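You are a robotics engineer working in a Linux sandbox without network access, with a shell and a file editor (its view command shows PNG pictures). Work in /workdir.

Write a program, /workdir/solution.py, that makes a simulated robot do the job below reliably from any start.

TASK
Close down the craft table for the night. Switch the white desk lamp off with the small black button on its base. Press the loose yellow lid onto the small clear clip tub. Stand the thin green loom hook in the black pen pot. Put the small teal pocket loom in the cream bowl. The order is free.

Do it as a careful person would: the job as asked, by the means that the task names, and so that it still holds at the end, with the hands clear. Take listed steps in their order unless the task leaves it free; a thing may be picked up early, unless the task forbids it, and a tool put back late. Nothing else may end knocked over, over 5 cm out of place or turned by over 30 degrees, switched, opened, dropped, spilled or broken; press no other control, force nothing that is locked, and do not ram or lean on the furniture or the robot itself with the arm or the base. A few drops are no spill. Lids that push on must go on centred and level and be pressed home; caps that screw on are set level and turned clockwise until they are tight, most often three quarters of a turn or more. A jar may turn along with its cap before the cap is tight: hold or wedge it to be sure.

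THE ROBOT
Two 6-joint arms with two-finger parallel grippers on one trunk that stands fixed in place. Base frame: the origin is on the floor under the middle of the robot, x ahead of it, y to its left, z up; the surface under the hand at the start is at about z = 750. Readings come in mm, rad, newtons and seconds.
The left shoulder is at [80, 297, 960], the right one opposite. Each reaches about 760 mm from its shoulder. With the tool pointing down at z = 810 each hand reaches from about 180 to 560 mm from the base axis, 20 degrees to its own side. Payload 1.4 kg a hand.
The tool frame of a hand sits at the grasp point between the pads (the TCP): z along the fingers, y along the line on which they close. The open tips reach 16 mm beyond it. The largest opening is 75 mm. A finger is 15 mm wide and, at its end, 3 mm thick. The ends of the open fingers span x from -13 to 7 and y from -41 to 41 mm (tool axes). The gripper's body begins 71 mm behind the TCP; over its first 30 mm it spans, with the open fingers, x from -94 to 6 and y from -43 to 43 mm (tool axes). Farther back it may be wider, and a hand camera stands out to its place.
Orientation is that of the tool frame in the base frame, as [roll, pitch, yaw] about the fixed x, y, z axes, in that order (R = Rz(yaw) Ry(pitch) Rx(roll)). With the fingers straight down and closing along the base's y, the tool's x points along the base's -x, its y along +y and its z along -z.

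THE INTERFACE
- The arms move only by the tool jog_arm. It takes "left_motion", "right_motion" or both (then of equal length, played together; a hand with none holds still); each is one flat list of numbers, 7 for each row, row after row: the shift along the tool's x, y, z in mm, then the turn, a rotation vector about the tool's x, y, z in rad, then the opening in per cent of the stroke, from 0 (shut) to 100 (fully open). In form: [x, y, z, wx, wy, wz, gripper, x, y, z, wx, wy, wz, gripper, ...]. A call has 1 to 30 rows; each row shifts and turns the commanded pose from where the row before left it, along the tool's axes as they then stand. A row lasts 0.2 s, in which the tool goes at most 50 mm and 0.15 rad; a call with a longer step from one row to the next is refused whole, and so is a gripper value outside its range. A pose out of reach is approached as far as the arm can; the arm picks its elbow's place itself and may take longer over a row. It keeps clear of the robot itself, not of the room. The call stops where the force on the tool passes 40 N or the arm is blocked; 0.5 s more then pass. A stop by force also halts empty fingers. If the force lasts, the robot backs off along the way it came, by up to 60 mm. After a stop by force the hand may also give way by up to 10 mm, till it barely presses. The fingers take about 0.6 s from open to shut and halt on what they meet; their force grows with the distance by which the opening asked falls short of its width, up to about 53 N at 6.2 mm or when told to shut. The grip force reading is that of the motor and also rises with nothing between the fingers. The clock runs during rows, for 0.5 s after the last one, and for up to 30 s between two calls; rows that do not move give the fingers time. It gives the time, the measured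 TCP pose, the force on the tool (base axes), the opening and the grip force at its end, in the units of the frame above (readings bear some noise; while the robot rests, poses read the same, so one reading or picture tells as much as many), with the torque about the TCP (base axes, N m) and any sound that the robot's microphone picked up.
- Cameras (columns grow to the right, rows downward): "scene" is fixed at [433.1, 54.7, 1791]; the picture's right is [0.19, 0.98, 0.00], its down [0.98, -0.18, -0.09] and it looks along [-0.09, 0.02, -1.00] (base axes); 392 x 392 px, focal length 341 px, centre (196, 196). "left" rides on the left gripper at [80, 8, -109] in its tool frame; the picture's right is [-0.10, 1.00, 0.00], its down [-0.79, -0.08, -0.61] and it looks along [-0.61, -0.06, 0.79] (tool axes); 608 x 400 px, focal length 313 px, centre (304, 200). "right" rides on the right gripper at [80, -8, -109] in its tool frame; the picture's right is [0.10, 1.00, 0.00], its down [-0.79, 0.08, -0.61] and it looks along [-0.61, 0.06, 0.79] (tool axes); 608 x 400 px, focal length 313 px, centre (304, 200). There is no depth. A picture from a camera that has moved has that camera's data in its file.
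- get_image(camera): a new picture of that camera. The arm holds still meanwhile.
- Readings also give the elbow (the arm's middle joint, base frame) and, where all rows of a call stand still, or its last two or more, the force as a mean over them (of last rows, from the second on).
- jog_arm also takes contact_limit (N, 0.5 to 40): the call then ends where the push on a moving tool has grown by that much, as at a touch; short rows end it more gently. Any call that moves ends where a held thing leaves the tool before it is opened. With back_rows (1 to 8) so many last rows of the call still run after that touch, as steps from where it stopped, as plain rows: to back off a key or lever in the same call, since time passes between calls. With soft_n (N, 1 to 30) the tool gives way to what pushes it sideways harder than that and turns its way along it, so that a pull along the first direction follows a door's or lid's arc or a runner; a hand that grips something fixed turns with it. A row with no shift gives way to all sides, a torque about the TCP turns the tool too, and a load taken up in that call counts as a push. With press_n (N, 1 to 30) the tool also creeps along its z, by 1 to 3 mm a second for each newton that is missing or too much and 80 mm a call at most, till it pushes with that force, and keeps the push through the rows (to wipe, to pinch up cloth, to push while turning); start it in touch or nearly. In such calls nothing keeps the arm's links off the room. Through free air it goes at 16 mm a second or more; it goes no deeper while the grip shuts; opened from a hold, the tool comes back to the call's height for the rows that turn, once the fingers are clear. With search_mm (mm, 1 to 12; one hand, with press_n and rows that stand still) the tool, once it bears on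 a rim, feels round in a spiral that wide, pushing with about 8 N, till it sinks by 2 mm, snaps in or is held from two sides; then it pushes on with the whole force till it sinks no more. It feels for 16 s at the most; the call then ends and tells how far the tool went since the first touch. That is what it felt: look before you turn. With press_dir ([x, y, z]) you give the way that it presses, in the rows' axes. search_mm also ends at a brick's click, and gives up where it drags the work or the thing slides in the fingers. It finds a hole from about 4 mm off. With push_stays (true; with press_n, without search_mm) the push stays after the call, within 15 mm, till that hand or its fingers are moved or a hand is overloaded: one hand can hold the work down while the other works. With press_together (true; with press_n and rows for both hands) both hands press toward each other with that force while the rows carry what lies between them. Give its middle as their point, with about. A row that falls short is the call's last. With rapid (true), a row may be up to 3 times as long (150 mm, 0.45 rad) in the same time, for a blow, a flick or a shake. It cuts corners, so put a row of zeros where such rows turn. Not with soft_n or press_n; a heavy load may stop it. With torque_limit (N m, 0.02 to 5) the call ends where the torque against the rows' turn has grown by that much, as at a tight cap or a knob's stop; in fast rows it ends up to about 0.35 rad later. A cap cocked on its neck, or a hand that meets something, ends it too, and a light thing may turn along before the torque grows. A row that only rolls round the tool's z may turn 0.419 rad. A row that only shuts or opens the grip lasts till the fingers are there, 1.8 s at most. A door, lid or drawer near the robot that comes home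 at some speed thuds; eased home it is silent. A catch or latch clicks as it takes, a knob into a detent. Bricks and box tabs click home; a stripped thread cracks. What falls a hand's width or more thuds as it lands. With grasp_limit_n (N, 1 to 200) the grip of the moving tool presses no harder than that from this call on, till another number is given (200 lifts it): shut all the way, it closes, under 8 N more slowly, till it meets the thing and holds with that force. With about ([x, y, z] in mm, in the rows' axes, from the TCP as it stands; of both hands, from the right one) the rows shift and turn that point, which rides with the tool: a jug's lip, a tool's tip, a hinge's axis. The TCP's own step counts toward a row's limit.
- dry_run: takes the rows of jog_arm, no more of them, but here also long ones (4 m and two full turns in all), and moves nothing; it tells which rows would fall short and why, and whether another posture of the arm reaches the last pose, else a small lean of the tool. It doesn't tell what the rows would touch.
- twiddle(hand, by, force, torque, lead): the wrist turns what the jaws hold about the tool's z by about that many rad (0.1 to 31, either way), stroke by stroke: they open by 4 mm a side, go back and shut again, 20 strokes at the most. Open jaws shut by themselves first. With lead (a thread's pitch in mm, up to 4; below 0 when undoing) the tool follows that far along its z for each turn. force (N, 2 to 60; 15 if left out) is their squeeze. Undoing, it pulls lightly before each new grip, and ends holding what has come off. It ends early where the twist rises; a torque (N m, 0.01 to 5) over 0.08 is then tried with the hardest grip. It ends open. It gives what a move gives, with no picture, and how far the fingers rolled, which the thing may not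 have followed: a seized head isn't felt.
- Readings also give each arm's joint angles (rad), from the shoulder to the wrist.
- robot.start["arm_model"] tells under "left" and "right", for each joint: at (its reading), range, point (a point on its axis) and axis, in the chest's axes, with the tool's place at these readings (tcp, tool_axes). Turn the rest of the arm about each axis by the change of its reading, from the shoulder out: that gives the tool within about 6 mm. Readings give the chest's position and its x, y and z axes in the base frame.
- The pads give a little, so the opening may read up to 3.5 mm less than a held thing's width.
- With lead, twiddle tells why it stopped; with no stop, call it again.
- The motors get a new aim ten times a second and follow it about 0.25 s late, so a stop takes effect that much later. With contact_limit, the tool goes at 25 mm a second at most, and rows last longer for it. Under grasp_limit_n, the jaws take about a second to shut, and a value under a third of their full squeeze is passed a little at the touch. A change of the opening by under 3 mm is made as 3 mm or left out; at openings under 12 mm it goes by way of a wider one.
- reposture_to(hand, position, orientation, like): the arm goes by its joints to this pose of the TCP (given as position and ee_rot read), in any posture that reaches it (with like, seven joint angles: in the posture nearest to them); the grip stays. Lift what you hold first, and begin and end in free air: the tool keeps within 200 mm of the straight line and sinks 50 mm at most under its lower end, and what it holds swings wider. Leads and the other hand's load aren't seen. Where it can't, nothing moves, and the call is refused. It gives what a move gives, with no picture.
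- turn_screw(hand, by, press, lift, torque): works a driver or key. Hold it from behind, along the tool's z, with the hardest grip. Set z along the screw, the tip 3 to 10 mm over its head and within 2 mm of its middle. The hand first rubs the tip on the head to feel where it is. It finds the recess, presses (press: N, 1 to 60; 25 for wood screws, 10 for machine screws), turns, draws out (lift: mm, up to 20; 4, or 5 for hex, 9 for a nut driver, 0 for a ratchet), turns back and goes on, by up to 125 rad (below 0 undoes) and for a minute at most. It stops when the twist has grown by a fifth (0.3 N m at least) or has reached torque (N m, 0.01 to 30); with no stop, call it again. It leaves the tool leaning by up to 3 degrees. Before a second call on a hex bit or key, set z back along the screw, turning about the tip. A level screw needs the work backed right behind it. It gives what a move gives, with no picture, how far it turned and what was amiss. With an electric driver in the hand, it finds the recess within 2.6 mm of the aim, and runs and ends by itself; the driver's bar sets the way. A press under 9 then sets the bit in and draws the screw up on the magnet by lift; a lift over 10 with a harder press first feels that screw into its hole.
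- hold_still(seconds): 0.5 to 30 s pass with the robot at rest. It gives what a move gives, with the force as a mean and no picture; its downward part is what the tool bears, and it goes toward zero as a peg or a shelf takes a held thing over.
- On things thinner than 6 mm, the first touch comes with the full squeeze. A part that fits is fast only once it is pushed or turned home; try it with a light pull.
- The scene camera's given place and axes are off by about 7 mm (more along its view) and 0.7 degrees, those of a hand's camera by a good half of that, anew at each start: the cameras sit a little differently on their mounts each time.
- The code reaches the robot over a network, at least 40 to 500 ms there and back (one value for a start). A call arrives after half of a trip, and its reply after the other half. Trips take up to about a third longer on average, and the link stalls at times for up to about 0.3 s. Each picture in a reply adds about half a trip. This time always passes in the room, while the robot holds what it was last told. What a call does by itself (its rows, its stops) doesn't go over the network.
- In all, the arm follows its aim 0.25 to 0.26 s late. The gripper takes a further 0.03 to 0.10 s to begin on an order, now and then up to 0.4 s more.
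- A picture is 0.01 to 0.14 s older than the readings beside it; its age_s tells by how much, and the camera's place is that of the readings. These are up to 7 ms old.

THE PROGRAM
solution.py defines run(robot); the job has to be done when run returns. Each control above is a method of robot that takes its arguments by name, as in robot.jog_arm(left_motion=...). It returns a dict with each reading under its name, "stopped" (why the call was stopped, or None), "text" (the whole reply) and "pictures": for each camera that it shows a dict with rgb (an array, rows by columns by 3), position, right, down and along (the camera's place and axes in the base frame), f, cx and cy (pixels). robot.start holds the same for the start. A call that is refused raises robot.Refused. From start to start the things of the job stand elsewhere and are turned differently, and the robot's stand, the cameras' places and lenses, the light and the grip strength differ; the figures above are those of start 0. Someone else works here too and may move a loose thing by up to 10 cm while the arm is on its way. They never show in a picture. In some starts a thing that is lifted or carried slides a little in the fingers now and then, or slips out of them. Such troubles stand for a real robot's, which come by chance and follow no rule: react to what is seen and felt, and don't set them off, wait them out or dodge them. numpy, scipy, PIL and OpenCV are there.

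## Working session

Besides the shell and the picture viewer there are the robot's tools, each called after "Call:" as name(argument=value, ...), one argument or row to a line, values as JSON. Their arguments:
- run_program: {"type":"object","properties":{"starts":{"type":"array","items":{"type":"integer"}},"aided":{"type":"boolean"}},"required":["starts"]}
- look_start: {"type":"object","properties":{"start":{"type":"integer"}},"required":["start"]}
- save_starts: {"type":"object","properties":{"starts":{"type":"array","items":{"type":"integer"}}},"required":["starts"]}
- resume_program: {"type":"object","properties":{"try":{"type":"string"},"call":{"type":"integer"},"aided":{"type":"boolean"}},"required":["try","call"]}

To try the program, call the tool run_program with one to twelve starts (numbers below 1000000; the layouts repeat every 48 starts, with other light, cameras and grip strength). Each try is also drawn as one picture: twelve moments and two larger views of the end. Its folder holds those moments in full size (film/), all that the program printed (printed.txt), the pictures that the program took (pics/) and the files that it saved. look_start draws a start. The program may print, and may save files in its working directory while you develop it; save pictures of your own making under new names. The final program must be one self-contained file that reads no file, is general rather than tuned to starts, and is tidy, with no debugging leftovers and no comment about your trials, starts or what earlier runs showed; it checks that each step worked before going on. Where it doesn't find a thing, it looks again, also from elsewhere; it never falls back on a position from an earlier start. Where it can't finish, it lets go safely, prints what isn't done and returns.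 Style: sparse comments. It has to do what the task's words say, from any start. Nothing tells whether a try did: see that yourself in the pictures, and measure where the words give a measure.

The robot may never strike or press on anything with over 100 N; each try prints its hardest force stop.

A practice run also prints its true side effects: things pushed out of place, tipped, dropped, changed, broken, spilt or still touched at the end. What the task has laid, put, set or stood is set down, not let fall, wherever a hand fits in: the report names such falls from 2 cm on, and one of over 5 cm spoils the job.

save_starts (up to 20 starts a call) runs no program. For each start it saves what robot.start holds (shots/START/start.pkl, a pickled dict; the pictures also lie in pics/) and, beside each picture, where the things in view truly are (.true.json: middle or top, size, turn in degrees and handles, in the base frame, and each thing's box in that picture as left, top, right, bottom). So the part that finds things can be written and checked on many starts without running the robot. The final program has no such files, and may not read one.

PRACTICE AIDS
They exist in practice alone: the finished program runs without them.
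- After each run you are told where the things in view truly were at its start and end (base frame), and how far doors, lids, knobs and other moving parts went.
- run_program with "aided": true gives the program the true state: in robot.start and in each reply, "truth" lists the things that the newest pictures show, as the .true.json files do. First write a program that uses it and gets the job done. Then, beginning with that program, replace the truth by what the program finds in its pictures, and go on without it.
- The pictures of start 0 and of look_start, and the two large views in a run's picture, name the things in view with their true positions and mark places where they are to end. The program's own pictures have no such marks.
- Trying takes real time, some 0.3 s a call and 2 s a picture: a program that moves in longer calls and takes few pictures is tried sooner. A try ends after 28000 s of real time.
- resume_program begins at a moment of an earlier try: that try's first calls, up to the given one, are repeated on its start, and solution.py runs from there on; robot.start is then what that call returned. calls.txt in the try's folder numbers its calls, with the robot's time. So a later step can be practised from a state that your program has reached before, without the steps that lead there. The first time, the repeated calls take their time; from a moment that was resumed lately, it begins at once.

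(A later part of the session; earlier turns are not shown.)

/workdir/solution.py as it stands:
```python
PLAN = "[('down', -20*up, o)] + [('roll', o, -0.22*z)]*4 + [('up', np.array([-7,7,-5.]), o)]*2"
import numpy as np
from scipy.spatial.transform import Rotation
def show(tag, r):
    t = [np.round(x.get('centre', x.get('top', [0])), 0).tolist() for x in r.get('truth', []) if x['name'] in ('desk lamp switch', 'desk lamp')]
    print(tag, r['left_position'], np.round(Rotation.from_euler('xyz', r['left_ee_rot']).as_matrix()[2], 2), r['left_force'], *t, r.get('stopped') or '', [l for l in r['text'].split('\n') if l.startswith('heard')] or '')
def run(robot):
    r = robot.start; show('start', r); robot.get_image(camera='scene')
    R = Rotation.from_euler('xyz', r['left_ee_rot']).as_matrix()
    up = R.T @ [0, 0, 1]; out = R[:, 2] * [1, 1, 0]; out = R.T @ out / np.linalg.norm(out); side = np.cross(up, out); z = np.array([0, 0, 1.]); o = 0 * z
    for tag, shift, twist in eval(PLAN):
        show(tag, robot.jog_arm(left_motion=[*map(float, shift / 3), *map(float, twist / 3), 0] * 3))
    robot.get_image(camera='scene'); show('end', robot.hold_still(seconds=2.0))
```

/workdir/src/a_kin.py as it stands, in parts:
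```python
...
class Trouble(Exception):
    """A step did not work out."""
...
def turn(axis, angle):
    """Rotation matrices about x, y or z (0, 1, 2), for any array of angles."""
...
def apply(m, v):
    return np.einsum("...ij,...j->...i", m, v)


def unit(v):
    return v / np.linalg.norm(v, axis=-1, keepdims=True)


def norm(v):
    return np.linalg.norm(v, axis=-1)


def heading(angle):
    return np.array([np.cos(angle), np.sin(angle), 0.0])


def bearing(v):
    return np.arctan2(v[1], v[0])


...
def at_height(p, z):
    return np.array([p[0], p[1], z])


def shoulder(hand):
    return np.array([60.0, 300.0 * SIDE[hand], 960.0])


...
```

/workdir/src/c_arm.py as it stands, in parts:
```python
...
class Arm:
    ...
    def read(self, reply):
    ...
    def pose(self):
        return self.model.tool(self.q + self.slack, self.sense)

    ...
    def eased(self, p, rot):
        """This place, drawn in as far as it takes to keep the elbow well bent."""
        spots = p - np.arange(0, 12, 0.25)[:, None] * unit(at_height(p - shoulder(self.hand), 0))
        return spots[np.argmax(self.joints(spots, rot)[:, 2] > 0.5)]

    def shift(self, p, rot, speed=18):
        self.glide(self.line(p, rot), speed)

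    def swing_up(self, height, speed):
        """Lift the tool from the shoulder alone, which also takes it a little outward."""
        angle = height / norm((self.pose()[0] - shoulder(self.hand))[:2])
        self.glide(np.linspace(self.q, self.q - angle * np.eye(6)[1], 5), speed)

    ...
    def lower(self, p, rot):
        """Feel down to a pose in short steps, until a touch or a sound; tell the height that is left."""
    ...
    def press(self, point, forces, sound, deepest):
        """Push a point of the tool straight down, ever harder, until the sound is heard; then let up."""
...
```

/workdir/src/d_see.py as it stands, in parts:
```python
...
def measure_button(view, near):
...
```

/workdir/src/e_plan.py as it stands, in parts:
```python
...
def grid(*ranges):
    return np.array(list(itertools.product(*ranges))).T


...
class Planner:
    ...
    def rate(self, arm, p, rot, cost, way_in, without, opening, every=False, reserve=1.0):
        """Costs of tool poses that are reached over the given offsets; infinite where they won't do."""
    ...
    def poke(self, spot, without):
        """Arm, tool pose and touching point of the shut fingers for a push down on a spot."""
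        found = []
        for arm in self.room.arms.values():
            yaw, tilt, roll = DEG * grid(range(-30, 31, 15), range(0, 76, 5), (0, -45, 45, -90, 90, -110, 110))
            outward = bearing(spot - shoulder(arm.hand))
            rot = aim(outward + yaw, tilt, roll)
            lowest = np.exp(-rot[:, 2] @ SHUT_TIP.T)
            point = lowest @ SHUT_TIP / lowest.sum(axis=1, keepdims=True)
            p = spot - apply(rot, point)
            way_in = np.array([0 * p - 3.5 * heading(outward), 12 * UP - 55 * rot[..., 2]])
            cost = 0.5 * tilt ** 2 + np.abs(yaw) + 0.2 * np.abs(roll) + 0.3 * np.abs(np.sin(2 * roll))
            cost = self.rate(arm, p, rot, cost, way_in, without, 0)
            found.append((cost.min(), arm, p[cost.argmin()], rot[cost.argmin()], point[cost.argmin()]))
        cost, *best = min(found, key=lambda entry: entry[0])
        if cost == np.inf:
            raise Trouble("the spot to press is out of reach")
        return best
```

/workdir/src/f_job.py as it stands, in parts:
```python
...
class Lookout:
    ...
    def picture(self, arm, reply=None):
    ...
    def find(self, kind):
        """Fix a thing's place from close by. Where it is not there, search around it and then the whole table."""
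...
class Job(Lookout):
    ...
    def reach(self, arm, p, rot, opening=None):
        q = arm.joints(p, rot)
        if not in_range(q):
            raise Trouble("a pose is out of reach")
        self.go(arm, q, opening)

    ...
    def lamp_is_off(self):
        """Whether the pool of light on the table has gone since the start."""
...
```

```bash
cd /workdir; cat src/f_job.py; cat build.sh; cat dev/x_b.py
```

```text
# ---------------------------------------------------------------- the job

# Poses for a sweep over the table: distance from the shoulder, swing, tilt, lean and roll in degrees.
SWEEP = [(200, -5, -6, 0, 0), (250, -8, 8, 12, 35), (330, -5, 32, 0, -20), (370, -35, 35, -12, 0),
         (330, -38, 12, 12, -35), (270, -42, -3, 0, 35), (290, -62, 3, -10, 0)]
FAR_SWEEP = [(400, -56, 24, -10, -30), (420, -47, 34, 12, 30), (410, -40, 22, 0, 0), (430, -30, 36, -8, -35),
             (410, -20, 24, 10, 30), (420, -2, 30, 0, 0)]
# Height and distance for a close look; radius and top as an obstacle.
THINGS = {"pot": (860, 250, 41, 897), "lamp": (765, 300, 86, 772), "bowl": (780, 270, 53, 788),
          "tub": (775, 200, 33, 782), "lid": (755, 220, 34, 761), "loom": (755, 220, 36, 774),
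          "hook": (753, 310, 5, 757)}
SQUEEZE = {"lid": 26, "loom": 28, "hook": 200}


class Lookout:
    """Takes the pictures and keeps track of where the things are."""

    def __init__(self, robot):
        self.robot, self.survey = robot, Survey(robot.start)
        self.arms = {hand: Arm(robot, hand, self.survey.models[hand]) for hand in HANDS}
        self.room, self.where, self.hints = Room(self.arms), {}, {}
        self.overview, self.lit = [], None

    def stance(self, arm, radius, swing, tilt=0, lean=0, roll=0):
        swing, lean, roll = SIDE[arm.hand] * DEG * np.array([swing, lean, roll])
        p = at_height(shoulder(arm.hand) + radius * heading(swing), 985)
        return arm.joints(p, aim(swing, tilt * DEG) @ turn(0, lean) @ turn(2, roll))

    def park(self, arm):
        goal = self.stance(arm, 200, 18)
        if norm(goal - arm.q) > 0.15:
            self.room.travel(arm, goal)

    def go(self, arm, q, opening=None):
        other = self.arms[OTHER[arm.hand]]
        if not len(other.load):
            self.park(other)
        self.room.travel(arm, q, opening)

    def picture(self, arm, reply=None):
        reply = reply or self.robot.get_image(camera=arm.hand)
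        view, other = View(reply["pictures"][arm.hand], arm.hand, arm.q, arm.sense), self.arms[OTHER[arm.hand]]
        view.place, view.axes = arm.model.camera(arm.q + arm.slack, arm.sense)
        for part in arm.outline():
            view.hide(part, 4)
        if len(other.load):
            return view
        view.hide_balls(other.balls(other.q))
        self.survey.add(view)
        arm.slack = view.slack
        return view

    def sweep(self, arms, stances):
        views = []
        for arm, stance in itertools.product(arms, stances):
            q = self.stance(arm, *stance)
            if self.room.clearance(arm, q[None], ["arm"])[0] > 10:
                self.go(arm, q)
                views.append(self.picture(arm))
        return views

    def usable_arms(self):
        """While one arm holds something, the other is left where it is."""
        return [arm for arm in self.arms.values() if len(arm.load)] or list(self.arms.values())

    def park_both(self):
        for arm in self.arms.values():
            self.park(arm)

    def survey_scene(self):
        self.park_both()
        return View(self.robot.get_image(camera="scene")["pictures"]["scene"])

    def begin(self):
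        arms = self.arms.values()
        views = [self.picture(arm, self.robot.start) for arm in arms] + self.sweep(arms, SWEEP)
        # An arm that has seen little of the table has to look farther out.
        views += self.sweep([arm for arm in arms if sum(v.ties for v in views if v.hand == arm.hand) < 40], FAR_SWEEP)
        for hand in HANDS:
            self.survey.find_fingers(hand)
        self.survey.retie()
        self.overview, self.lit = views, self.survey_scene()
        for kind in THINGS:
            shown = self.masked(views, kind)
            self.hints[kind] = hints(shown, kind)
            poses = (measure(shown, kind, near) for near in self.hints[kind][:3])
            rough = np.r_[self.hints[kind][0], 0] if self.hints[kind] and kind not in ("pot", "lamp", "hook") else None
            self.note(kind, next((pose for pose in poses if pose is not None), rough))
        # The tall things bar the way to the others as long as they may be anywhere.
        for kind in "pot", "lamp":
            if kind not in self.where:
                guarded(lambda: self.find(kind))

    def masked(self, views, kind):
        """Copies of the pictures in which the pot's pens and a held thing don't count."""
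        views = [copy.copy(view) for view in views]
        for view in views:
            view.free = view.free.copy()
            arm = self.arms[view.hand]
            if kind in HUES and "pot" in self.where:
                pot = np.r_[circle(42, TABLE, 12), circle(50, PENCIL_TOP + 3, 12)] + at_height(self.where["pot"], 0)
                if ((pot - view.place) @ view.axes[:, 2]).min() > 10:
                    view.hide(pot, 2)
            if len(arm.load):
                view.hide_balls(placed(arm.load, *arm.model.tool(view.q + view.slack, view.sense)))
        return views

    def note(self, kind, pose):
        if pose is None:
            return
        room, (_, _, radius, top) = self.room, THINGS[kind]
        self.where[kind], self.hints[kind] = pose, [middle(kind, pose), *self.hints.get(kind, [])[1:]]
        spots = [middle(kind, pose)]
        if kind == "hook":
            spots = pose[:2] + np.arange(0, HOOK_LENGTH + 1, 16)[:, None] * heading(pose[2])[:2]
        room.posts[kind] = np.array([[*spot, radius, top] for spot in spots])
        room.boxes.pop("any " + kind, None)
        if kind == "pot":
            room.parts[kind], room.balls["pencils"] = pen_balls(pose), pencil_balls(pose)
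            room.posts["pot wall"] = np.array([[*pose[:2], 42, 850]])
        elif kind == "bowl":
            wall = np.r_[circle(50, 783, 40), circle(44, 772, 30)] + at_height(pose, 0)
            room.parts[kind] = np.c_[wall, np.full(len(wall), 4.0)]
        elif kind == "lamp":
            room.balls["shade"], room.posts["chest"] = lamp_balls(pose), chest_posts(pose)

    def look(self, kind, near, apart=(), further=1.0):
        """A picture of a place, by the arm that holds something or else by the one that sees it best."""
        def dislike(rays):
            slope = np.arccos(-rays[:, 2]) - 0.3 * bool(apart)
            return slope ** 2 + sum(3 * np.maximum(0, 0.55 - norm(rays - unit(target - view.place))) for view in apart)

        target = at_height(near, THINGS[kind][0])
        own = ["arm", kind, *["pot wall", "pencils"] * (kind == "pot")]
        away = further * THINGS[kind][1]
        options = [(*self.room.vantage(arm, target, away, own, dislike), arm) for arm in self.usable_arms()]
        _, q, arm = min(options, key=lambda option: option[0] + norm(target - shoulder(option[2].hand)) / 1000)
        if q is None:
            return []
        self.go(arm, q, None if len(arm.load) else STROKE)
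        return [self.picture(arm)]

    def inspect(self, kind, near):
        views = self.look(kind, near) if kind == "pot" else []
        for _ in range(2):
            views += self.look(kind, near, views)
            pose = measure(self.masked(views, kind), kind, near) if views else None
            if pose is not None:
                self.hints[kind] = []
                self.note(kind, pose)
                return True
        return False

    def find(self, kind):
        """Fix a thing's place from close by. Where it is not there, search around it and then the whole table."""
        last = self.hints[kind][:1]
        for search in range(3):
            if search == 1 and last:
                if kind == "pot":
                    self.room.posts[kind] = np.array([[*last[0], 150, PENCIL_TOP]])
                spots = last[0] + circle(60, 0, 4)[:, :2]
                views = [view for spot in spots for view in self.look(kind, spot, further=1.3)]
                self.hints[kind] = hints(self.masked(views, kind), kind, around(last[0], 200)) if views else []
            elif search:
                self.hints[kind] = hints(self.masked(self.sweep(self.usable_arms(), SWEEP + FAR_SWEEP), kind), kind)
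            if any(self.inspect(kind, near) for near in self.hints[kind][:3]):
                return
        raise Trouble(f"the {kind} was not found")

    def free_spots(self, kind):
        """Middles of bare parts of the table with room for a thing, the nearest first."""
        box = np.array([170, -420, 640, 480])
        bare = np.any([view.grain(box)[1] for view in self.overview], axis=0)
        bare &= table_top(self.lit, box, [pose[:2] for pose in self.where.values()])
        bare = cv2.morphologyEx(bare.astype(np.uint8), cv2.MORPH_CLOSE, np.ones((21, 21), np.uint8))
        for x, y, radius, _ in np.concatenate([posts for name, posts in self.room.posts.items() if name != kind]):
            cv2.circle(bare, (int(x - box[0]), int(y - box[1])), int(radius) + 10, 0, -1)
        room = cv2.distanceTransform(np.pad(bare, 1), cv2.DIST_L2, 3)[1:-1:35, 1:-1:35]
        spots = np.argwhere(room > (72 if kind == "hook" else 52))[:, ::-1] * 35 + box[:2]
        spots = spots[np.argsort(norm(spots - [380, 0]) + norm(spots - self.where[kind][:2]) / 2)][:24]
        return np.c_[spots, np.full(len(spots), TABLE)]


class Job(Lookout):
    """The four steps, and the checks of their results."""

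    def __init__(self, robot):
        super().__init__(robot)
        self.planner = Planner(self.room, self.where)
        self.held, self.snapped = None, False

    def reach(self, arm, p, rot, opening=None):
        q = arm.joints(p, rot)
        if not in_range(q):
            raise Trouble("a pose is out of reach")
        self.go(arm, q, opening)

    def rise(self, arm, height):
        """Lift the tool, letting it turn where the arm is nearly straight or at a joint's end."""
        p, rot = arm.pose()
        if arm.q[2] < 0.7:
            arm.swing_up(height, 10)
        else:
            arm.shift(p + height * UP, rot if in_range(arm.joints(p + height * UP, rot), 0.02) else None, 14)

    def check_grip(self, arm, hold):
        if not max(hold.width - 4.5, 2) < arm.opening < hold.width + 4:
            raise Trouble(f"the {hold.kind} is not in the fingers as it should be")

    def pick(self, arm, hold, choice):
        kind, before = hold.kind, self.where[hold.kind]
        p, rot = hold.tool(*(part[choice] for part in lying(hold, before)[:2]))
        self.reach(arm, p + 12 * UP - 55 * rot[:, 2], rot, hold.opening)
        pose = measure(self.masked([self.picture(arm)], kind), kind, before, before)
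        if pose is None:
            raise Trouble(f"the {kind} is not where it was")
        twist = {"lid": 0, "loom": wrap(2 * (pose[2] - before[2])) / 2, "hook": wrap(pose[2] - before[2])}[kind]
        self.note(kind, pose)
        if norm(pose[:2] - before[:2]) > 12 or abs(twist) > 8 * DEG:
            raise Trouble(f"the {kind} has been moved")
        origin = [part[choice] for part in lying(hold, np.r_[pose[:2], before[2] + twist])[:2]]
        p, rot = hold.tool(*origin)
        arm.shift(p + 15 * UP, rot)
        arm.settle(p + 15 * UP, rot, 1.5)
        arm.shift(p + 3 * UP, rot, 6)
        if arm.lower(p, rot) > 3:
            raise Trouble(f"the fingers did not get down beside the {kind}")
        arm.set_grip(0, grasp_limit_n=SQUEEZE[kind])
        self.check_grip(arm, hold)
        hold.shut_at(arm.pose()[0], *origin)
        self.held, arm.load = (arm, hold, *origin), hold.load()
        del self.room.posts[kind]
        self.rise(arm, 42)
        self.check_grip(arm, hold)

    def let_go(self, arm, hold):
        arm.set_grip(hold.width + 12)
        self.held, arm.load = None, EMPTY
        self.rise(arm, 55)

    def set_down(self, arm, hold, p, axes):
        """Lay a held thing on the table."""
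        pose = np.r_[p[:2], bearing(axes[:, 0])]
        hold.slide(np.zeros(3), np.zeros(3))
        p, rot = hold.tool(p, axes)
        self.reach(arm, p + 42 * UP, rot)
        arm.shift(p + 12 * UP, rot, 10)
        arm.lower(p, rot)
        self.let_go(arm, hold)
        self.note(hold.kind, pose)

    def fetch(self, kind):
        """Pick a thing up so that it can be put in its place, moving it on the table first if need be."""
        for moves in range(3):
            self.find(kind)
            arm, hold, choice, stop = self.planner.fetch(kind, self.free_spots(kind) if moves < 2 else None)
            self.pick(arm, hold, choice)
            if stop is None:
                break
            self.set_down(arm, hold, *stop)
        return arm, hold

    def see_hold(self, arm, hold, view):
        """Correct the hold where the lid or the loom has slid between the fingers; tell by how much."""
        def shape(x):
            return arm.point((SHAPES[hold.kind] @ exp_rot(x[3:]).T + x[:3] - p) @ rot)

        self.check_grip(arm, hold)
        (p, rot), before = hold.as_picked, hold.p
        closing, expected = np.abs(rot[:, 1]), view.project(arm.point((SHAPES[hold.kind] - hold.p) @ hold.rot))
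        for patch in coloured(view, hold.kind):
            apart = np.abs(beyond(rim_points(view, patch), expected))
            if len(apart) > 20 and np.percentile(apart, 60) < (4 if hold.kind == "lid" else 7):
                return 0.0
            fit = fit_outline(view, patch, shape, np.zeros(6), np.r_[8 - 7 * closing, 0.01 + 0.15 * closing])
            if fit:
                hold.slide(fit[0][:3], fit[0][3:])
                arm.load = hold.load()
                return norm(hold.p - before)
        raise Trouble(f"the {hold.kind} sits badly in the fingers")

    def home_pose(self, arm, hold, like=None):
        cost, p, rot = self.planner.at_home(arm, hold, like, reserve=0.0)
        if cost == np.inf:
            raise Trouble(f"the {hold.kind} cannot be brought to its place as it is held")
        return p, rot

    def bring(self, arm, hold):
        """Carry the lid or the loom to where one picture shows both it and its place; give the tool's goal."""
        home = Planner.HOME[hold.kind]
        for _ in range(3):
            p, rot = self.home_pose(arm, hold)
            spots = p - np.array([[50, 0, 36], [42, 0, 75], [28, 0, 110], [0, 0, 100]])[int(home == "bowl"):] @ rot.T
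            spots[:, 2] = np.maximum(spots[:, 2], p[2] + 36)
            clear = self.room.clearance(arm, arm.joints(spots, rot), ["arm"]) > 10
            self.reach(arm, spots[clear][0] if clear.any() else p + 45 * UP, rot)
            view, before = self.picture(arm), self.where[home]
            self.see_hold(arm, hold, view)
            pose = measure(self.masked([view], home), home, before)
            self.note(home, pose)
            if pose is None:
                self.find(home)
            elif norm(pose[:2] - before[:2]) < 10:
                return self.home_pose(arm, hold, rot)
        raise Trouble(f"the {home} cannot be made out")

    def seat_lid(self, arm, hold, p, rot):
        """Press the lid on: lightly while it may rest on the tub's rim, and harder once it has slid off that."""
        arm.shift(p + 11 * UP, rot, 5)
        arm.settle(p + 11 * UP, rot, 0.8)
        arm.lower(p - 4 * UP, rot)
        self.check_grip(arm, hold)
        for highest, forces in (9, (5, 9, 14)), (3.2, (14, 19, 24, 29)):
            if -3 < arm.pose()[0][2] - p[2] < highest and arm.press(-hold.p @ hold.rot, forces, "snap", LID_SEAT - 12):
                return True
        return False

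    def close_tub(self):
        self.find("tub")
        arm, hold = self.fetch("lid")
        for outward in -0.5, -2.2, 1.2, -0.5:
            p, rot = self.bring(arm, hold)
            arm.shift(p + 22 * UP, rot, 12)
            if self.see_hold(arm, hold, self.picture(arm)) > 1:
                p, rot = self.home_pose(arm, hold, rot)
            self.snapped = self.seat_lid(arm, hold, p + outward * unit(at_height(p - shoulder(arm.hand), 0)), rot)
            if self.snapped:
                return self.let_go(arm, hold)
            self.rise(arm, 30)
        raise Trouble("the lid did not snap on")

    def tub_is_closed(self):
        if not self.snapped:
            return False
        views = self.look("tub", self.where["tub"])
        pose = consensus([seen for view in views for seen in spot_flat(view, "lid", LID_SEAT)], np.pi)
        self.snapped = pose is not None
        self.note("tub", pose)
        return self.snapped

    def stow_loom(self):
        self.find("bowl")
        arm, hold = self.fetch("loom")
        p, rot = self.bring(arm, hold)
        arm.shift(p + 40 * UP, rot)
        arm.shift(p + 10 * UP, rot, 8)
        if arm.lower(p - 2 * UP, rot) > 14:
            raise Trouble("the loom did not get down into the bowl")
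        self.let_go(arm, hold)

    def loom_is_stowed(self):
        views = self.look("bowl", self.where["bowl"])
        bowl = measure(views, "bowl", self.where["bowl"]) if views else None
        for patch in coloured(views[0], "loom") if bowl is not None else []:
            spots = views[0].on_plane(np.argwhere(patch)[:, ::-1], BOWL_FLOOR + 8)
            if len(spots) > 300 and np.percentile(norm(spots[:, :2] - bowl[:2]), 98) < 52:
                return True
        return False

    def check_hook(self, arm, hold):
        """Let the other hand's camera see how the hook hangs; tell whether the pot is still below it."""
        other, (p, rot) = self.arms[OTHER[arm.hand]], arm.pose()
        _, q = self.room.vantage(other, at_height(self.where["pot"], 960), 380, ["pot", "pencils", "arm"],
                                 lambda rays: 3 * (1 - np.abs(rays @ rot[:, 1])))
        if q is None:
            return True
        self.room.travel(other, q, STROKE)
        view = self.picture(other)
        self.park(other)
        axes = rot @ hold.as_picked[1].T
        pinch = np.array([hold.along, 0, HOOK_RADIUS])
        at = p + axes @ (pinch - hold.as_picked[0])
        for ends, _ in rods(view, p, rot[:, 1]):
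            way = unit(ends[norm(ends - at).argmax()] - ends[norm(ends - at).argmin()]) @ axes
            if norm(ends - at).min() < 30 and abs(way[1]) < 0.2:
                twist = np.array([0, -np.arctan2(way[2], way[0]), 0])
                twist *= norm(twist) > 2.5 * DEG
                hold.slide(pinch - exp_rot(twist) @ pinch, twist)
                arm.load = hold.load()
        marks = np.c_[self.where["pot"][2:].reshape(3, 2), [MARKER_TOP - 3, PENCIL_TOP - 4, PENCIL_TOP - 4]]
        red = sample(cv2.dilate(reddish(view), np.ones((9, 9), np.uint8)), view.project(marks)) > 0.6
        return (red | ~view.sees(marks)).sum() >= 2

    def stand_hook(self):
        self.find("pot")
        arm, hold = self.fetch("hook")
        for _ in range(3):
            p, rot = self.home_pose(arm, hold)
            self.reach(arm, p + 180 * UP if in_range(arm.joints(p + 180 * UP, rot)) else p + 145 * UP, rot)
            self.check_grip(arm, hold)
            if self.check_hook(arm, hold):
                break
            self.find("pot")
        p, rot = self.home_pose(arm, hold, rot)
        arm.shift(p + 145 * UP, rot)
        arm.settle(p + 145 * UP, rot, 1.8)
        self.check_grip(arm, hold)
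        arm.shift(p + 12 * UP, rot, 10)
        if arm.lower(p, rot) > 25:
            raise Trouble("the hook did not get down into the pot")
        self.let_go(arm, hold)

    def hook_is_in_pot(self):
        pot, views = self.where["pot"], []
        for _ in range(3):
            views += self.look("pot", pot, views)
            for view in self.masked(views[-1:], "pot"):
                view.hide_balls(pencil_balls(pot, POT_FLOOR) + [0, 0, 0, 1])
                inside = np.r_[circle(36, 845, 16), circle(52, 885, 16)] + at_height(pot, 0)
                pixels = np.argwhere(hued(view, "hook") > 110)[:, ::-1]
                if len(pixels) and (beyond(pixels, view.project(inside)) < 0).sum() > 25:
                    return True
        return False

    def switch_off(self):
        self.find("lamp")
        arm, p, rot, point = self.planner.poke(at_height(self.where["lamp"], BUTTON_TOP), ["lamp"])
        hover = p + 12 * UP - 55 * rot[:, 2]
        self.reach(arm, hover, rot, 0)
        button = measure_button(self.picture(arm), self.where["lamp"])
        if button is None:
            raise Trouble("the lamp's button cannot be made out")
        # The soft wrist draws a steep fingertip back a little as it presses.
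        outward = unit(at_height(rot[:, 2], 0))
        p = p + at_height(button - self.where["lamp"], 0) + np.interp(-rot[2, 2], (0.35, 0.6), (0.5, 2.5)) * outward
        goal = p = arm.eased(p, rot)
        for _ in range(3):
            arm.shift(arm.eased(goal + 15 * UP + 3.5 * outward, rot), rot, 12)
            arm.lower(goal + 1.5 * UP, None)
            if norm((arm.pose()[0] - p)[:2]) < 4:
                arm.press(point, 0.3 * 1.3 ** np.arange(14), "click", BUTTON_TOP - 7)
            goal = arm.eased(goal - 0.6 * at_height(arm.pose()[0] - p, 0), rot)
            # A finger that is drawn back over the button would drag the lamp along, so it first lifts well clear.
            for _ in range(3):
                if arm.point(point)[2] < BUTTON_TOP + 16:
                    arm.swing_up(28, 6)
            arm.shift(hover + 15 * UP, rot, 12)
            if arm.heard:
                break

    def lamp_is_off(self):
        """Whether the pool of light on the table has gone since the start."""
        view, pose = self.survey_scene(), self.where.get("lamp")
        if pose is None:
            return False
        ratio = (blur(view.rgb.mean(axis=2), 2) + 5) / (blur(self.lit.rgb.mean(axis=2), 2) + 5)
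        pool = np.concatenate([circle(radius, TABLE) for radius in (40, 80, 120, 160)]) + [-180, 100, 0]
        pool = at_height(middle("lamp", pose), 0) + pool @ turn(2, pose[2]).T
        seen = sample(ratio, view.project(pool))[view.sees(pool)]
        return len(seen) > 0 and np.percentile(seen, 25) < 0.85 * np.percentile(ratio, 75)

    def put_back(self):
        """Lay a held thing where it lay before; if it has slipped out, note where to look for it."""
        arm, hold, *origin = self.held
        self.rise(arm, 150 if hold.kind == "hook" and 860 < arm.pose()[0][2] < 1020 else 40)
        if arm.opening > 2:
            self.set_down(arm, hold, *origin)
        else:
            self.hints[hold.kind] = [arm.pose()[0][:2], *self.hints[hold.kind]]
            self.held, arm.load = None, EMPTY

    def put_down_here(self):
        """Feel down to whatever is below a held thing, and leave it there."""
        arm, hold, *_ = self.held
        p, rot = arm.pose()
        heights = [np.inf, p[2]]
        while heights[-1] < heights[-2] - 20:
            arm.lower(at_height(p, TABLE + hold.p[2]), rot)
            heights.append(arm.pose()[0][2])
        self.hints[hold.kind] = [p[:2]]
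        self.let_go(arm, hold)

    def draw_back(self):
        for arm in self.arms.values():
            if arm.pose()[0][2] < 810:
                arm.set_grip(arm.opening + 10 * (arm.opening > 2))
                self.rise(arm, 55)

    def recover(self):
        """Free the hands after a step went wrong."""
        for way in self.put_back, self.put_back, self.put_back, self.put_down_here:
            if self.held:
                guarded(way)
        if not self.held:
            guarded(self.draw_back)

    def attempt(self, step, check):
        if self.held:
            return False
        if guarded(step) is False:
            self.recover()
        return guarded(check)


def guarded(action):
    """An action's result, or False if it goes wrong."""
    try:
        return action()
    except (Trouble, ArithmeticError, LookupError, TypeError, ValueError, cv2.error) as trouble:
        print(f"Setback: {trouble}.")
        return False


def insist(action, times=3):
    """Try an action until it goes through; tell whether it did."""
    return any(guarded(action) is not False for _ in range(times))


def run(robot):
    job = Job(robot)
    steps = {"the lamp is not off": (job.switch_off, job.lamp_is_off),
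             "the lid is not on the tub": (job.close_tub, job.tub_is_closed),
             "the loom is not in the bowl": (job.stow_loom, job.loom_is_stowed),
             "the hook is not in the pot": (job.stand_hook, job.hook_is_in_pot)}
    if insist(job.begin):
        for _ in range(2):
            for name, (step, check) in list(steps.items()):
                if any(job.attempt(step, check) for _ in range(3)):
                    del steps[name]
    insist(job.park_both)
    print("Not done: " + "; ".join(steps) if steps else "All done.")
#!/bin/sh
# build.sh [dev]: concatenate the parts into solution.py
cd /workdir
cat src/a_*.py src/b_*.py src/c_*.py src/d_*.py src/e_*.py src/f_*.py > solution.py
[ "$1" = dev ] && cat dev/wrap.py >> solution.py
[ -n "$2" ] && cat "$2" >> solution.py
python -m py_compile solution.py && rm -rf __pycache__
def _run(robot):
    job = Job(robot); job.begin(); out = []
    for i in range(5):
        ok = guarded(job.switch_off) is not False
        if not ok: job.recover()
        out.append((ok, sum(a.heard.count("click") for a in job.arms.values()), job.where["lamp"][:2].round(1).tolist()))
        for a in job.arms.values(): a.heard = ""
    job.park_both(); print(out)
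```

```bash
cd /workdir; cat src/a_kin.py | head -150; cat dev/x_s.py; cat dev/wrap.py; cat dev/unstick.py
```

```text
"""Close down the craft table: lid on the tub, loom in the bowl, hook in the pot, lamp off.

Lengths are in mm, angles in rad. The arms are calibrated on the spot from the grain of the
table top, so that things and hands are known in one frame.
"""
import copy
import itertools

import cv2
import numpy as np
from scipy.optimize import least_squares
from scipy.spatial.distance import cdist
from scipy.spatial.transform import Rotation

TABLE = 750.0
HANDS = ("left", "right")
SIDE = {"left": 1, "right": -1}
OTHER = {"left": "right", "right": "left"}
UP = np.array([0.0, 0.0, 1.0])
DEG = np.pi / 180


class Trouble(Exception):
    """A step did not work out."""


# ---------------------------------------------------------------- kinematics

JOINTS = [0, 1, 3, 4, 5, 6]
# The elbow is straight at 0.24, and can't be steered well near that.
LOW = np.array([-2.583, -1.536, 0.36, -1.536, 0.035, -2.059])
HIGH = np.array([3.019, 2.059, 3.054, 1.536, 3.107, 2.059])
FLANGE = np.array([[0.0, 0, 1], [0, 1, 0], [-1, 0, 0]])
WRIST_TO_TCP = np.array([44.0, 0, 166.4])
STROKE = 75.0


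def turn(axis, angle):
    """Rotation matrices about x, y or z (0, 1, 2), for any array of angles."""
    i, j = (axis + 1) % 3, (axis + 2) % 3
    m = np.zeros(np.shape(angle) + (3, 3))
    m[..., axis, axis] = 1
    m[..., i, i] = m[..., j, j] = np.cos(angle)
    m[..., j, i] = np.sin(angle)
    m[..., i, j] = -m[..., j, i]
    return m


def exp_rot(v):
    return Rotation.from_rotvec(v).as_matrix()


def log_rot(m):
    return Rotation.from_matrix(m).as_rotvec()


def apply(m, v):
    return np.einsum("...ij,...j->...i", m, v)


def unit(v):
    return v / np.linalg.norm(v, axis=-1, keepdims=True)


def norm(v):
    return np.linalg.norm(v, axis=-1)


def heading(angle):
    return np.array([np.cos(angle), np.sin(angle), 0.0])


def bearing(v):
    return np.arctan2(v[1], v[0])


def wrap(angle):
    return (angle + np.pi) % (2 * np.pi) - np.pi


def at_height(p, z):
    return np.array([p[0], p[1], z])


def shoulder(hand):
    return np.array([60.0, 300.0 * SIDE[hand], 960.0])


def aim(yaw, tilt=0.0, roll=0.0):
    """Tool axes with the fingers down, swung by tilt towards yaw, then rolled."""
    return turn(2, yaw) @ turn(1, -tilt) @ np.diag([-1.0, 1, -1]) @ turn(2, roll)


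def links(hand, q):
    """Origins and axes of upper arm, forearm, wrist and tool."""
    s = SIDE[hand]
    base = turn(2, -s * q[..., 0])
    p1, r1 = shoulder(hand) + 20 * base[..., 0], base @ turn(1, q[..., 1])
    p2, r2 = p1 + 264 * r1[..., 2], r1 @ turn(1, q[..., 2] - np.pi / 2)
    p3, r3 = p2 + r2 @ [245.0, 0, 60], r2 @ turn(1, q[..., 3])
    r4 = r3 @ turn(2, s * (q[..., 4] - np.pi / 2)) @ turn(0, -s * q[..., 5]) @ FLANGE
    return (p1, r1), (p2, r2), (p3, r3), (p3 + 74 * r3[..., 0] + r4 @ WRIST_TO_TCP, r4)


def forward(hand, q):
    return links(hand, q)[-1]


def inverse(hand, p, rot):
    """Elbow-up joint angles for a tool pose; NaN where it is too far."""
    s = SIDE[hand]
    w = p - rot @ WRIST_TO_TCP - shoulder(hand)
    swing = np.arctan2(w[..., 1], w[..., 0])
    m = turn(2, -swing) @ rot @ FLANGE.T
    pitch = np.arctan2(-m[..., 2, 0], m[..., 0, 0])
    x = np.hypot(w[..., 0], w[..., 1]) - 20 - 74 * np.cos(pitch)
    z = w[..., 2] + 74 * np.sin(pitch)
    upper, fore = 264.0, np.hypot(245, 60)
    cosine = (x * x + z * z - upper ** 2 - fore ** 2) / (2 * upper * fore)
    bend = np.arccos(np.where(np.abs(cosine) <= 1, cosine, np.nan))
    q2 = np.arctan2(x, z) - np.arctan2(fore * np.sin(bend), upper + fore * np.cos(bend))
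    q3 = bend + np.arctan2(60, 245)
    q5 = s * np.arcsin(np.clip(m[..., 1, 0], -1, 1)) + np.pi / 2
    q6 = s * np.arctan2(m[..., 1, 2], m[..., 1, 1])
    return np.stack([-s * swing, q2, q3, pitch - q2 - q3 + np.pi / 2, q5, q6], axis=-1)


def burden(q):
    """Rough measures of the weight that shoulder, elbow and wrist bear."""
    fore = q[..., 1] + q[..., 2] - np.pi / 2
    wrist = np.cos(fore + q[..., 3]) * (0.55 + 0.45 * np.sin(q[..., 4]))
    elbow = 0.3 * wrist + np.cos(fore - 0.24)
    return np.stack([0.4 * elbow + 0.7 * np.sin(q[..., 1]), elbow, wrist], axis=-1)


def in_range(q, margin=0.04):
    return np.all((q > LOW + margin) & (q < HIGH - margin), axis=-1)


def jacobian(hand, q):
    """Shift and turn of the tool for each joint, 6 x 6."""
    p, rot = forward(hand, q)
    moved, turned = forward(hand, q + 1e-5 * np.eye(6))
    return np.hstack([moved - p, log_rot(turned @ rot.T)]).T / 1e-5

def poke2(self, spot, rolls, opening):
    TIP = SHUT_TIP + np.sign(SHUT_TIP) * [0, opening / 2, 0]
    found = []
    for arm in self.room.arms.values():
        yaw, tilt, roll = DEG * grid(range(-30, 31, 5), np.arange(30, 81, 2.5), rolls)
        outward = bearing(spot - shoulder(arm.hand))
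        rot = aim(outward + yaw, tilt, roll)
        lowest = np.exp(-rot[:, 2] @ TIP.T)
        point = lowest @ TIP / lowest.sum(axis=1, keepdims=True)
        p = spot - apply(rot, point)
        way_in = np.array([0 * p - 3.5 * heading(outward), 65 * UP - 50 * rot[..., 2]])
        cost = self.rate(arm, p, rot, 0.5 * tilt ** 2 + np.abs(yaw) + 0.2 * np.abs(roll), way_in, ["lamp"], opening)
        i = cost.argmin(); found.append((cost.min(), arm, p[i], rot[i], point[i], np.degrees([tilt[i], roll[i]]).round()))
    return min(found, key=lambda entry: entry[0])
def _run(robot):
    job = Job(robot); job.begin(); job.find("lamp"); dice = np.random.default_rng(1)
    for rolls, opening in CONFIGS:
        cost, arm, p, rot, point, info = poke2(job.planner, at_height(job.where["lamp"], BUTTON_TOP), rolls, opening)
        if cost == np.inf: print(rolls, "no"); continue
        hover = p + 65 * UP - 50 * rot[:, 2]
        job.reach(arm, hover, rot, opening); arm.set_grip(opening); info = [*map(int, info), opening]
        button = measure_button(job.picture(arm), job.where["lamp"])
        if button is None: print(info, 'unseen'); continue
        outward = unit(at_height(rot[:, 2], 0))
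        p = p + at_height(button - job.where["lamp"], 0) + np.interp(-rot[2, 2], (0.35, 0.6), (0.5, 2.5)) * outward
        out = ""
        for i in range(COUNT):
            off = np.r_[dice.uniform(-2, 2, 2), 0]; goal = arm.eased(p + off, rot)
            arm.shift(arm.eased(goal + 12 * UP + 3.5 * outward, rot), rot, 12)
            arm.lower(goal + 1.5 * UP, None)
            arm.press(point, FORCES, "never", BUTTON_TOP - 7); low = arm.point(point)
            arm.swing_up(28, 6); rise = arm.point(point)[2] - low[2]
            log("PRESS", info, low - at_height(button, BUTTON_TOP), arm.heard.count("click"), "rise %.1f" % rise)
            out += str(arm.heard.count("click"))
            if rise < 10: print(info, out, "STUCK", low - at_height(button, BUTTON_TOP), rise); arm.swing_up(-20, 6); return
            if arm.point(point)[2] < BUTTON_TOP + 16: arm.swing_up(28, 6)
        print(info, out, (button - job.where['lamp'])[:2])
        arm.shift(hover, rot, 12)
    job.park_both()
CONFIGS = [((-45, 45), 0), ((-60, 60), 0), ((-75, 75), 0)]; COUNT = 12; FORCES = (1.2, 2, 3, 4.5, 5.5)


# ---- development wrapper
import pickle, time, traceback, functools
np.set_printoptions(precision=1, suppress=True, linewidth=220)
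LOGF = open("log.txt", "w"); DEPTH = [0]; JOB = []; EXTRA = []; MOVES = []; NCALL = [0]
def log(*a): print(" " * DEPTH[0] + " ".join(str(x) for x in a), file=LOGF, flush=True)
def brief(x):
    if isinstance(x, Arm): return x.hand
    if isinstance(x, Hold): return "Hold(%s %s tilt %.0f)" % (x.kind, x.p, np.degrees(np.arccos(-x.rot[2, 2])))
    if isinstance(x, View): return "view"
    if isinstance(x, np.ndarray):
        if x.shape == (3, 3): return "R(z=%s)" % np.array2string(x[:, 2], precision=2)
        return np.array2string(x, precision=2) if x.size <= 8 else "arr%s" % (x.shape,)
    if isinstance(x, (list, tuple)): return "[" + ", ".join(brief(y) for y in x[:5]) + "]"
    if isinstance(x, float): return "%.2f" % x
    return "fn" if callable(x) else str(x)
def traced(f):
    @functools.wraps(f)
    def g(*a, **k):
        log("%s(%s) #%d" % (f.__name__, ", ".join(brief(x) for x in a if not isinstance(x, (Lookout, Planner))), NCALL[0])); DEPTH[0] += 1; t = time.time()
        try: r = f(*a, **k)
        except Trouble as e: log("TROUBLE", e); raise
        finally: DEPTH[0] -= 1
        if a and "fit" in getattr(a[0], "__dict__", {}): log(" FIT", brief(a[0].__dict__.pop("fit")))
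        if r is not None: log(" =>", brief(r), "%.1fs" % (time.time() - t))
        return r
    return g
for cls in Lookout, Job:
    for n, f in list(vars(cls).items()):
        if callable(f) and not n.startswith("_") and n not in ("stance", "park", "go", "picture", "masked", "check_grip", "reach", "rise", "note", "free_spots", "attempt", "glow", "home_pose"): setattr(cls, n, traced(f))
for n in "lower", "press", "settle", "set_grip": setattr(Arm, n, traced(getattr(Arm, n)))
for n in "fetch", "poke": setattr(Planner, n, traced(getattr(Planner, n)))
measure = traced(measure); measure_button = traced(measure_button); hints = traced(hints)
_picture = Lookout.picture
def picture(self, arm, reply=None):
    v = _picture(self, arm, reply); v.tool = arm.pose(); v.load = arm.load; v.opening = arm.opening; v.call = NCALL[0]; EXTRA.append(v)
    tr = getattr(self.robot, "last", {}).get("truth")
    if tr: v.truth = tr
    log("pic", len(EXTRA) - 1, arm.hand, "ties", v.ties, "slack", np.degrees(v.slack) * 10); return v
Lookout.picture = picture
_send = Arm.send
def send(self, orders, **o):
    q0 = self.q; ok = _send(self, orders, **o); r = self.reply
    MOVES.append((self.hand, q0, self.q, self.order, inverse(self.hand, *CMD[self.hand]), self.drag, len(orders), len(self.load), self.pose()[0][2]))
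    extra = [l for l in r["text"].split("\n") if l and not l.startswith(("left_", "right_", "time_s", "chest")) and "joints allow" not in l and "stops so far" not in l]
    log("mv#%d %s t%.0f" % (NCALL[0], self.hand[0], r["time_s"]), self.pose()[0], "F", np.array(r[self.hand + "_force"]), "o%.1f g%.0f" % (self.opening, r[self.hand + "_grip_force"]), "lag", np.round(np.nan_to_num(1e3 * (inverse(self.hand, *CMD[self.hand]) - self.q))).astype(int), *([">>", r["stopped"], extra] if extra or r["stopped"] else []))
    return ok
Arm.send = send
_init = Job.__init__
def init(self, robot): _init(self, robot); JOB.append(self)
Job.__init__ = init
CMD = {}
def posed(r, h): return np.array(r[h + "_position"]), Rotation.from_euler("xyz", r[h + "_ee_rot"]).as_matrix()
class Counted:
    def __init__(self, robot): CMD.update({h: posed(robot.start, h) for h in HANDS}); self.robot, self.start = robot, robot.start; self.Refused = robot.Refused
    last = {}
    def __getattr__(self, n):
        f = getattr(self.robot, n)
        def g(*a, **k):
            NCALL[0] += 1; r = self.last = f(*a, **k)
            for h in HANDS:
                if h + "_motion" in k:
                    p, R = CMD[h]
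                    for row in np.reshape(k[h + "_motion"], (-1, 7)): p, R = p + R @ row[:3], R @ exp_rot(row[3:6])
                    CMD[h] = (p, R) if not (r["stopped"] or "out of reach" in r["text"]) else posed(r, h)
            return r
        return g
_run = run
def run(robot):
    try: _run(Counted(robot))
    except Exception: log(traceback.format_exc()); print(traceback.format_exc()[-700:])
    finally:
        j = JOB[0]
        pickle.dump(dict(moves=MOVES, start=robot.start, ties=j.survey.ties, views=[v.__dict__ for v in EXTRA], where=j.where, models={h: m.__dict__ for h, m in j.survey.models.items()}), open("log.pkl", "wb"))
_see = Job.see_hold
def see_hold(self, arm, hold, view):
    r = _see(self, arm, hold, view); tr = {t["name"]: np.array(t.get("centre", [0, 0, 0])) for t in getattr(view, "truth", [])}
    if hold.kind == "lid" and "lid" in tr and "clip tub" in tr:
        here, axes = arm.pose(); out = unit(at_height(here - shoulder(arm.hand), 0)); B = np.array([out, np.cross(UP, out), UP])
        lid = here + axes @ (-hold.p @ hold.rot) + [0, 0, 4.75]; tub = at_height(self.where["tub"], 765)
        t3 = measure(self.masked([view], "tub"), "tub", self.where["tub"])
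        log("CENT z%.0f" % here[2], "err", B @ (tr["lid"] - tr["clip tub"] - lid + tub), "lid", B @ (tr["lid"] - lid), "tub", B @ (tr["clip tub"] - tub), "now", t3 is not None and B[:2, :2] @ (t3[:2] - tub[:2]))
    return r
Job.see_hold = see_hold
import numpy as np
from scipy.spatial.transform import Rotation
def show(tag, r):
    t = [np.round(x.get('centre', x.get('top', [0])), 0).tolist() for x in r.get('truth', []) if x['name'] in ('desk lamp switch', 'desk lamp')]
    print(tag, r['left_position'], np.round(Rotation.from_euler('xyz', r['left_ee_rot']).as_matrix()[2], 2), r['left_force'], *t, r.get('stopped') or '', [l for l in r['text'].split('\n') if l.startswith('heard')] or '')
def run(robot):
    r = robot.start; show('start', r); robot.get_image(camera='scene')
    R = Rotation.from_euler('xyz', r['left_ee_rot']).as_matrix()
    up = R.T @ [0, 0, 1]; out = R[:, 2] * [1, 1, 0]; out = R.T @ out / np.linalg.norm(out); side = np.cross(up, out); z = np.array([0, 0, 1.]); o = 0 * z
    for tag, shift, twist in eval(PLAN):
        show(tag, robot.jog_arm(left_motion=[*map(float, shift / 3), *map(float, twist / 3), 0] * 3))
    robot.get_image(camera='scene'); show('end', robot.hold_still(seconds=2.0))
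```

```bash
cd /workdir; cp -r src /tmp/src_037; python - <<'EOF'
import re
p='src/e_plan.py'; s=open(p).read()
old=s[s.index("            yaw, tilt, roll = DEG * grid(range(-30, 31, 15)"):s.index("            cost = self.rate(arm, p, rot, cost, way_in, without, 0)")]
new='''            yaw, tilt, roll = DEG * grid(range(-30, 31, 5), np.arange(30, 81, 2.5), (-30, 30, -45, 45, -90, 90))
            outward = bearing(spot - shoulder(arm.hand))
            rot = aim(outward + yaw, tilt, roll)
            lowest = np.exp(-rot[:, 2] @ SHUT_TIP.T)
            point = lowest @ SHUT_TIP / lowest.sum(axis=1, keepdims=True)
            p = spot - apply(rot, point)
            way_in = np.array([0 * p - 3.5 * heading(outward), 60 * UP - 50 * rot[..., 2]])
            # The flat of a finger may cling to what it presses, so its edge is preferred.
            flat = np.abs(rot[:, 2, 1])
            cost = 0.5 * tilt ** 2 + np.abs(yaw) + 0.5 * flat + 1.5 * (flat > 0.68)
'''
s=s.replace(old,new); open(p,'w').write(s)
p='src/f_job.py'; s=open(p).read()
old=s[s.index("    def switch_off(self):"):s.index("    def lamp_is_off(self):")]
new='''    def leave_button(self, arm, point):
        """Lift the fingertip well clear, rolling it off the button if it clings, so as not to drag the lamp."""
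        low = arm.point(point)[2]
        arm.swing_up(28, 6)
        if arm.point(point)[2] < low + 9:
            p, rot = arm.pose()
            rot = rot @ turn(2, -0.55 * np.arctan2(rot[2, 1], -rot[2, 0]))
            arm.shift(arm.eased(p + 8 * UP, rot), rot, 12)
        for _ in range(2):
            if arm.point(point)[2] < BUTTON_TOP + 16:
                arm.swing_up(28, 6)

    def switch_off(self):
        self.find("lamp")
        arm, p, rot, point = self.planner.poke(at_height(self.where["lamp"], BUTTON_TOP), ["lamp"])
        hover = p + 60 * UP - 50 * rot[:, 2]
        self.reach(arm, hover, rot, 0)
        button = measure_button(self.picture(arm), self.where["lamp"])
        if button is None:
            raise Trouble("the lamp's button cannot be made out")
        # The soft wrist draws the fingertip back a little as it presses with its edge.
        outward = unit(at_height(rot[:, 2], 0))
        p = p + at_height(button - self.where["lamp"], 0) + np.interp(abs(rot[2, 1]), (0.7, 0.9), (2.3, 0.5)) * outward
        goal = p = arm.eased(p, rot)
        for _ in range(3):
            arm.shift(arm.eased(goal + 15 * UP + 3.5 * outward, rot), rot, 12)
            arm.lower(goal + 1.5 * UP, None)
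            if norm((arm.pose()[0] - p)[:2]) < 4:
                arm.press(point, 0.3 * 1.3 ** np.arange(14), "click", BUTTON_TOP - 7)
            goal = arm.eased(goal - 0.6 * at_height(arm.pose()[0] - p, 0), rot)
            self.leave_button(arm, point)
            arm.shift(hover, rot, 12)
            if arm.heard:
                break

'''
s=s.replace(old,new); open(p,'w').write(s)
EOF
./build.sh dev dev/x_b.py; cat dev/clk.py; cat dev/stuck.py; cat dev/sum.sh
```

```text
import sys,glob,re
for pre in sys.argv[1:]:
  for d in sorted(glob.glob('runs/'+pre+'*')):
    try: L=open(d+'/log.txt').read().split('\n')
    except: continue
    for i,l in enumerate(L):
        if l.strip().startswith('poke('):
            pk=L[i+1]; tgt=None; out=[]
            for m in L[i+2:i+120]:
                if m.strip().startswith('lower('): tgt=[float(x) for x in re.findall(r'\[([^\]]*)\]',m)[0].split()]; tgt[2]-=1.5; out.append('L')
                if m.strip().startswith('press('): out.append('P')
                if m.startswith(("lamp_is_off","switch_off")): break
                if tgt and 'mv#' in m:
                    p=[float(x) for x in re.findall(r'\[([^\]]*)\]',m)[0].split()]
                    if p[2]-tgt[2]<3: out.append('%.0f,%.0f,%.1f%s'%(p[0]-tgt[0],p[1]-tgt[1],p[2]-tgt[2],'*' if 'click' in m else ''))
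            print(d[5:],re.findall(r'z=\[([^\]]*)\]',pk)[0],re.findall(r'\[([^\[\]]*)\]',pk)[-1],' '.join(out))
import glob,re,sys
tot={}
for d in sorted(glob.glob('runs/0*')):
    try: L=open(d+'/log.txt').read().split('\n')
    except: continue
    pt=None
    for i,l in enumerate(L):
        if l.strip().startswith('poke('): pt=L[i+1]
        if l.strip().startswith('press(') and 'click' in l and pt:
            j=i+1
            while j<len(L) and not L[j].strip().startswith('=>'): j+=1
            mv=lambda m:[float(x) for x in re.findall(r'\[([^\]]*)\]',m)[0].split()]
            pre=[m for m in L[i:j] if 'mv#' in m]
            post=[m for m in L[j:j+5] if 'mv#' in m]
            if not pre or not post: continue
            kind='roll0' if abs(float(re.findall(r'\[([^\[\]]*)\]',pt)[-1].split()[0]))>4 else 'roll90'
            tot[kind]=tot.get(kind,0)+1
            lag=[int(x) for x in re.findall(r'lag \[([^\]]*)\]',post[0])[0].split()] if 'lag' in post[0] else [0]*6
            dz=[round(mv(m)[2]-mv(pre[-1])[2],1) for m in post[:3]]
            if lag[1]<-25 or dz[0]<10: print(d[5:],kind,re.findall(r'z=\[([^\]]*)\]',pt)[0],dz,lag)
print(tot)
#!/bin/sh
# short digest of the logs of a run number
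for d in /workdir/runs/$1*; do echo "== $d"; grep -E "TROUBLE|FIT|>>|Error|^ *set_down|^ *sweep|^(close|stow|stand|switch|recover)" $d/log.txt | sed -E 's/^ +//; s/mv#([0-9]+).*>>/#\1/; s/\(.*//; s/ +/ /g' | uniq | tr '\n' ';' | cut -c1-${2:-900}; echo; done
```

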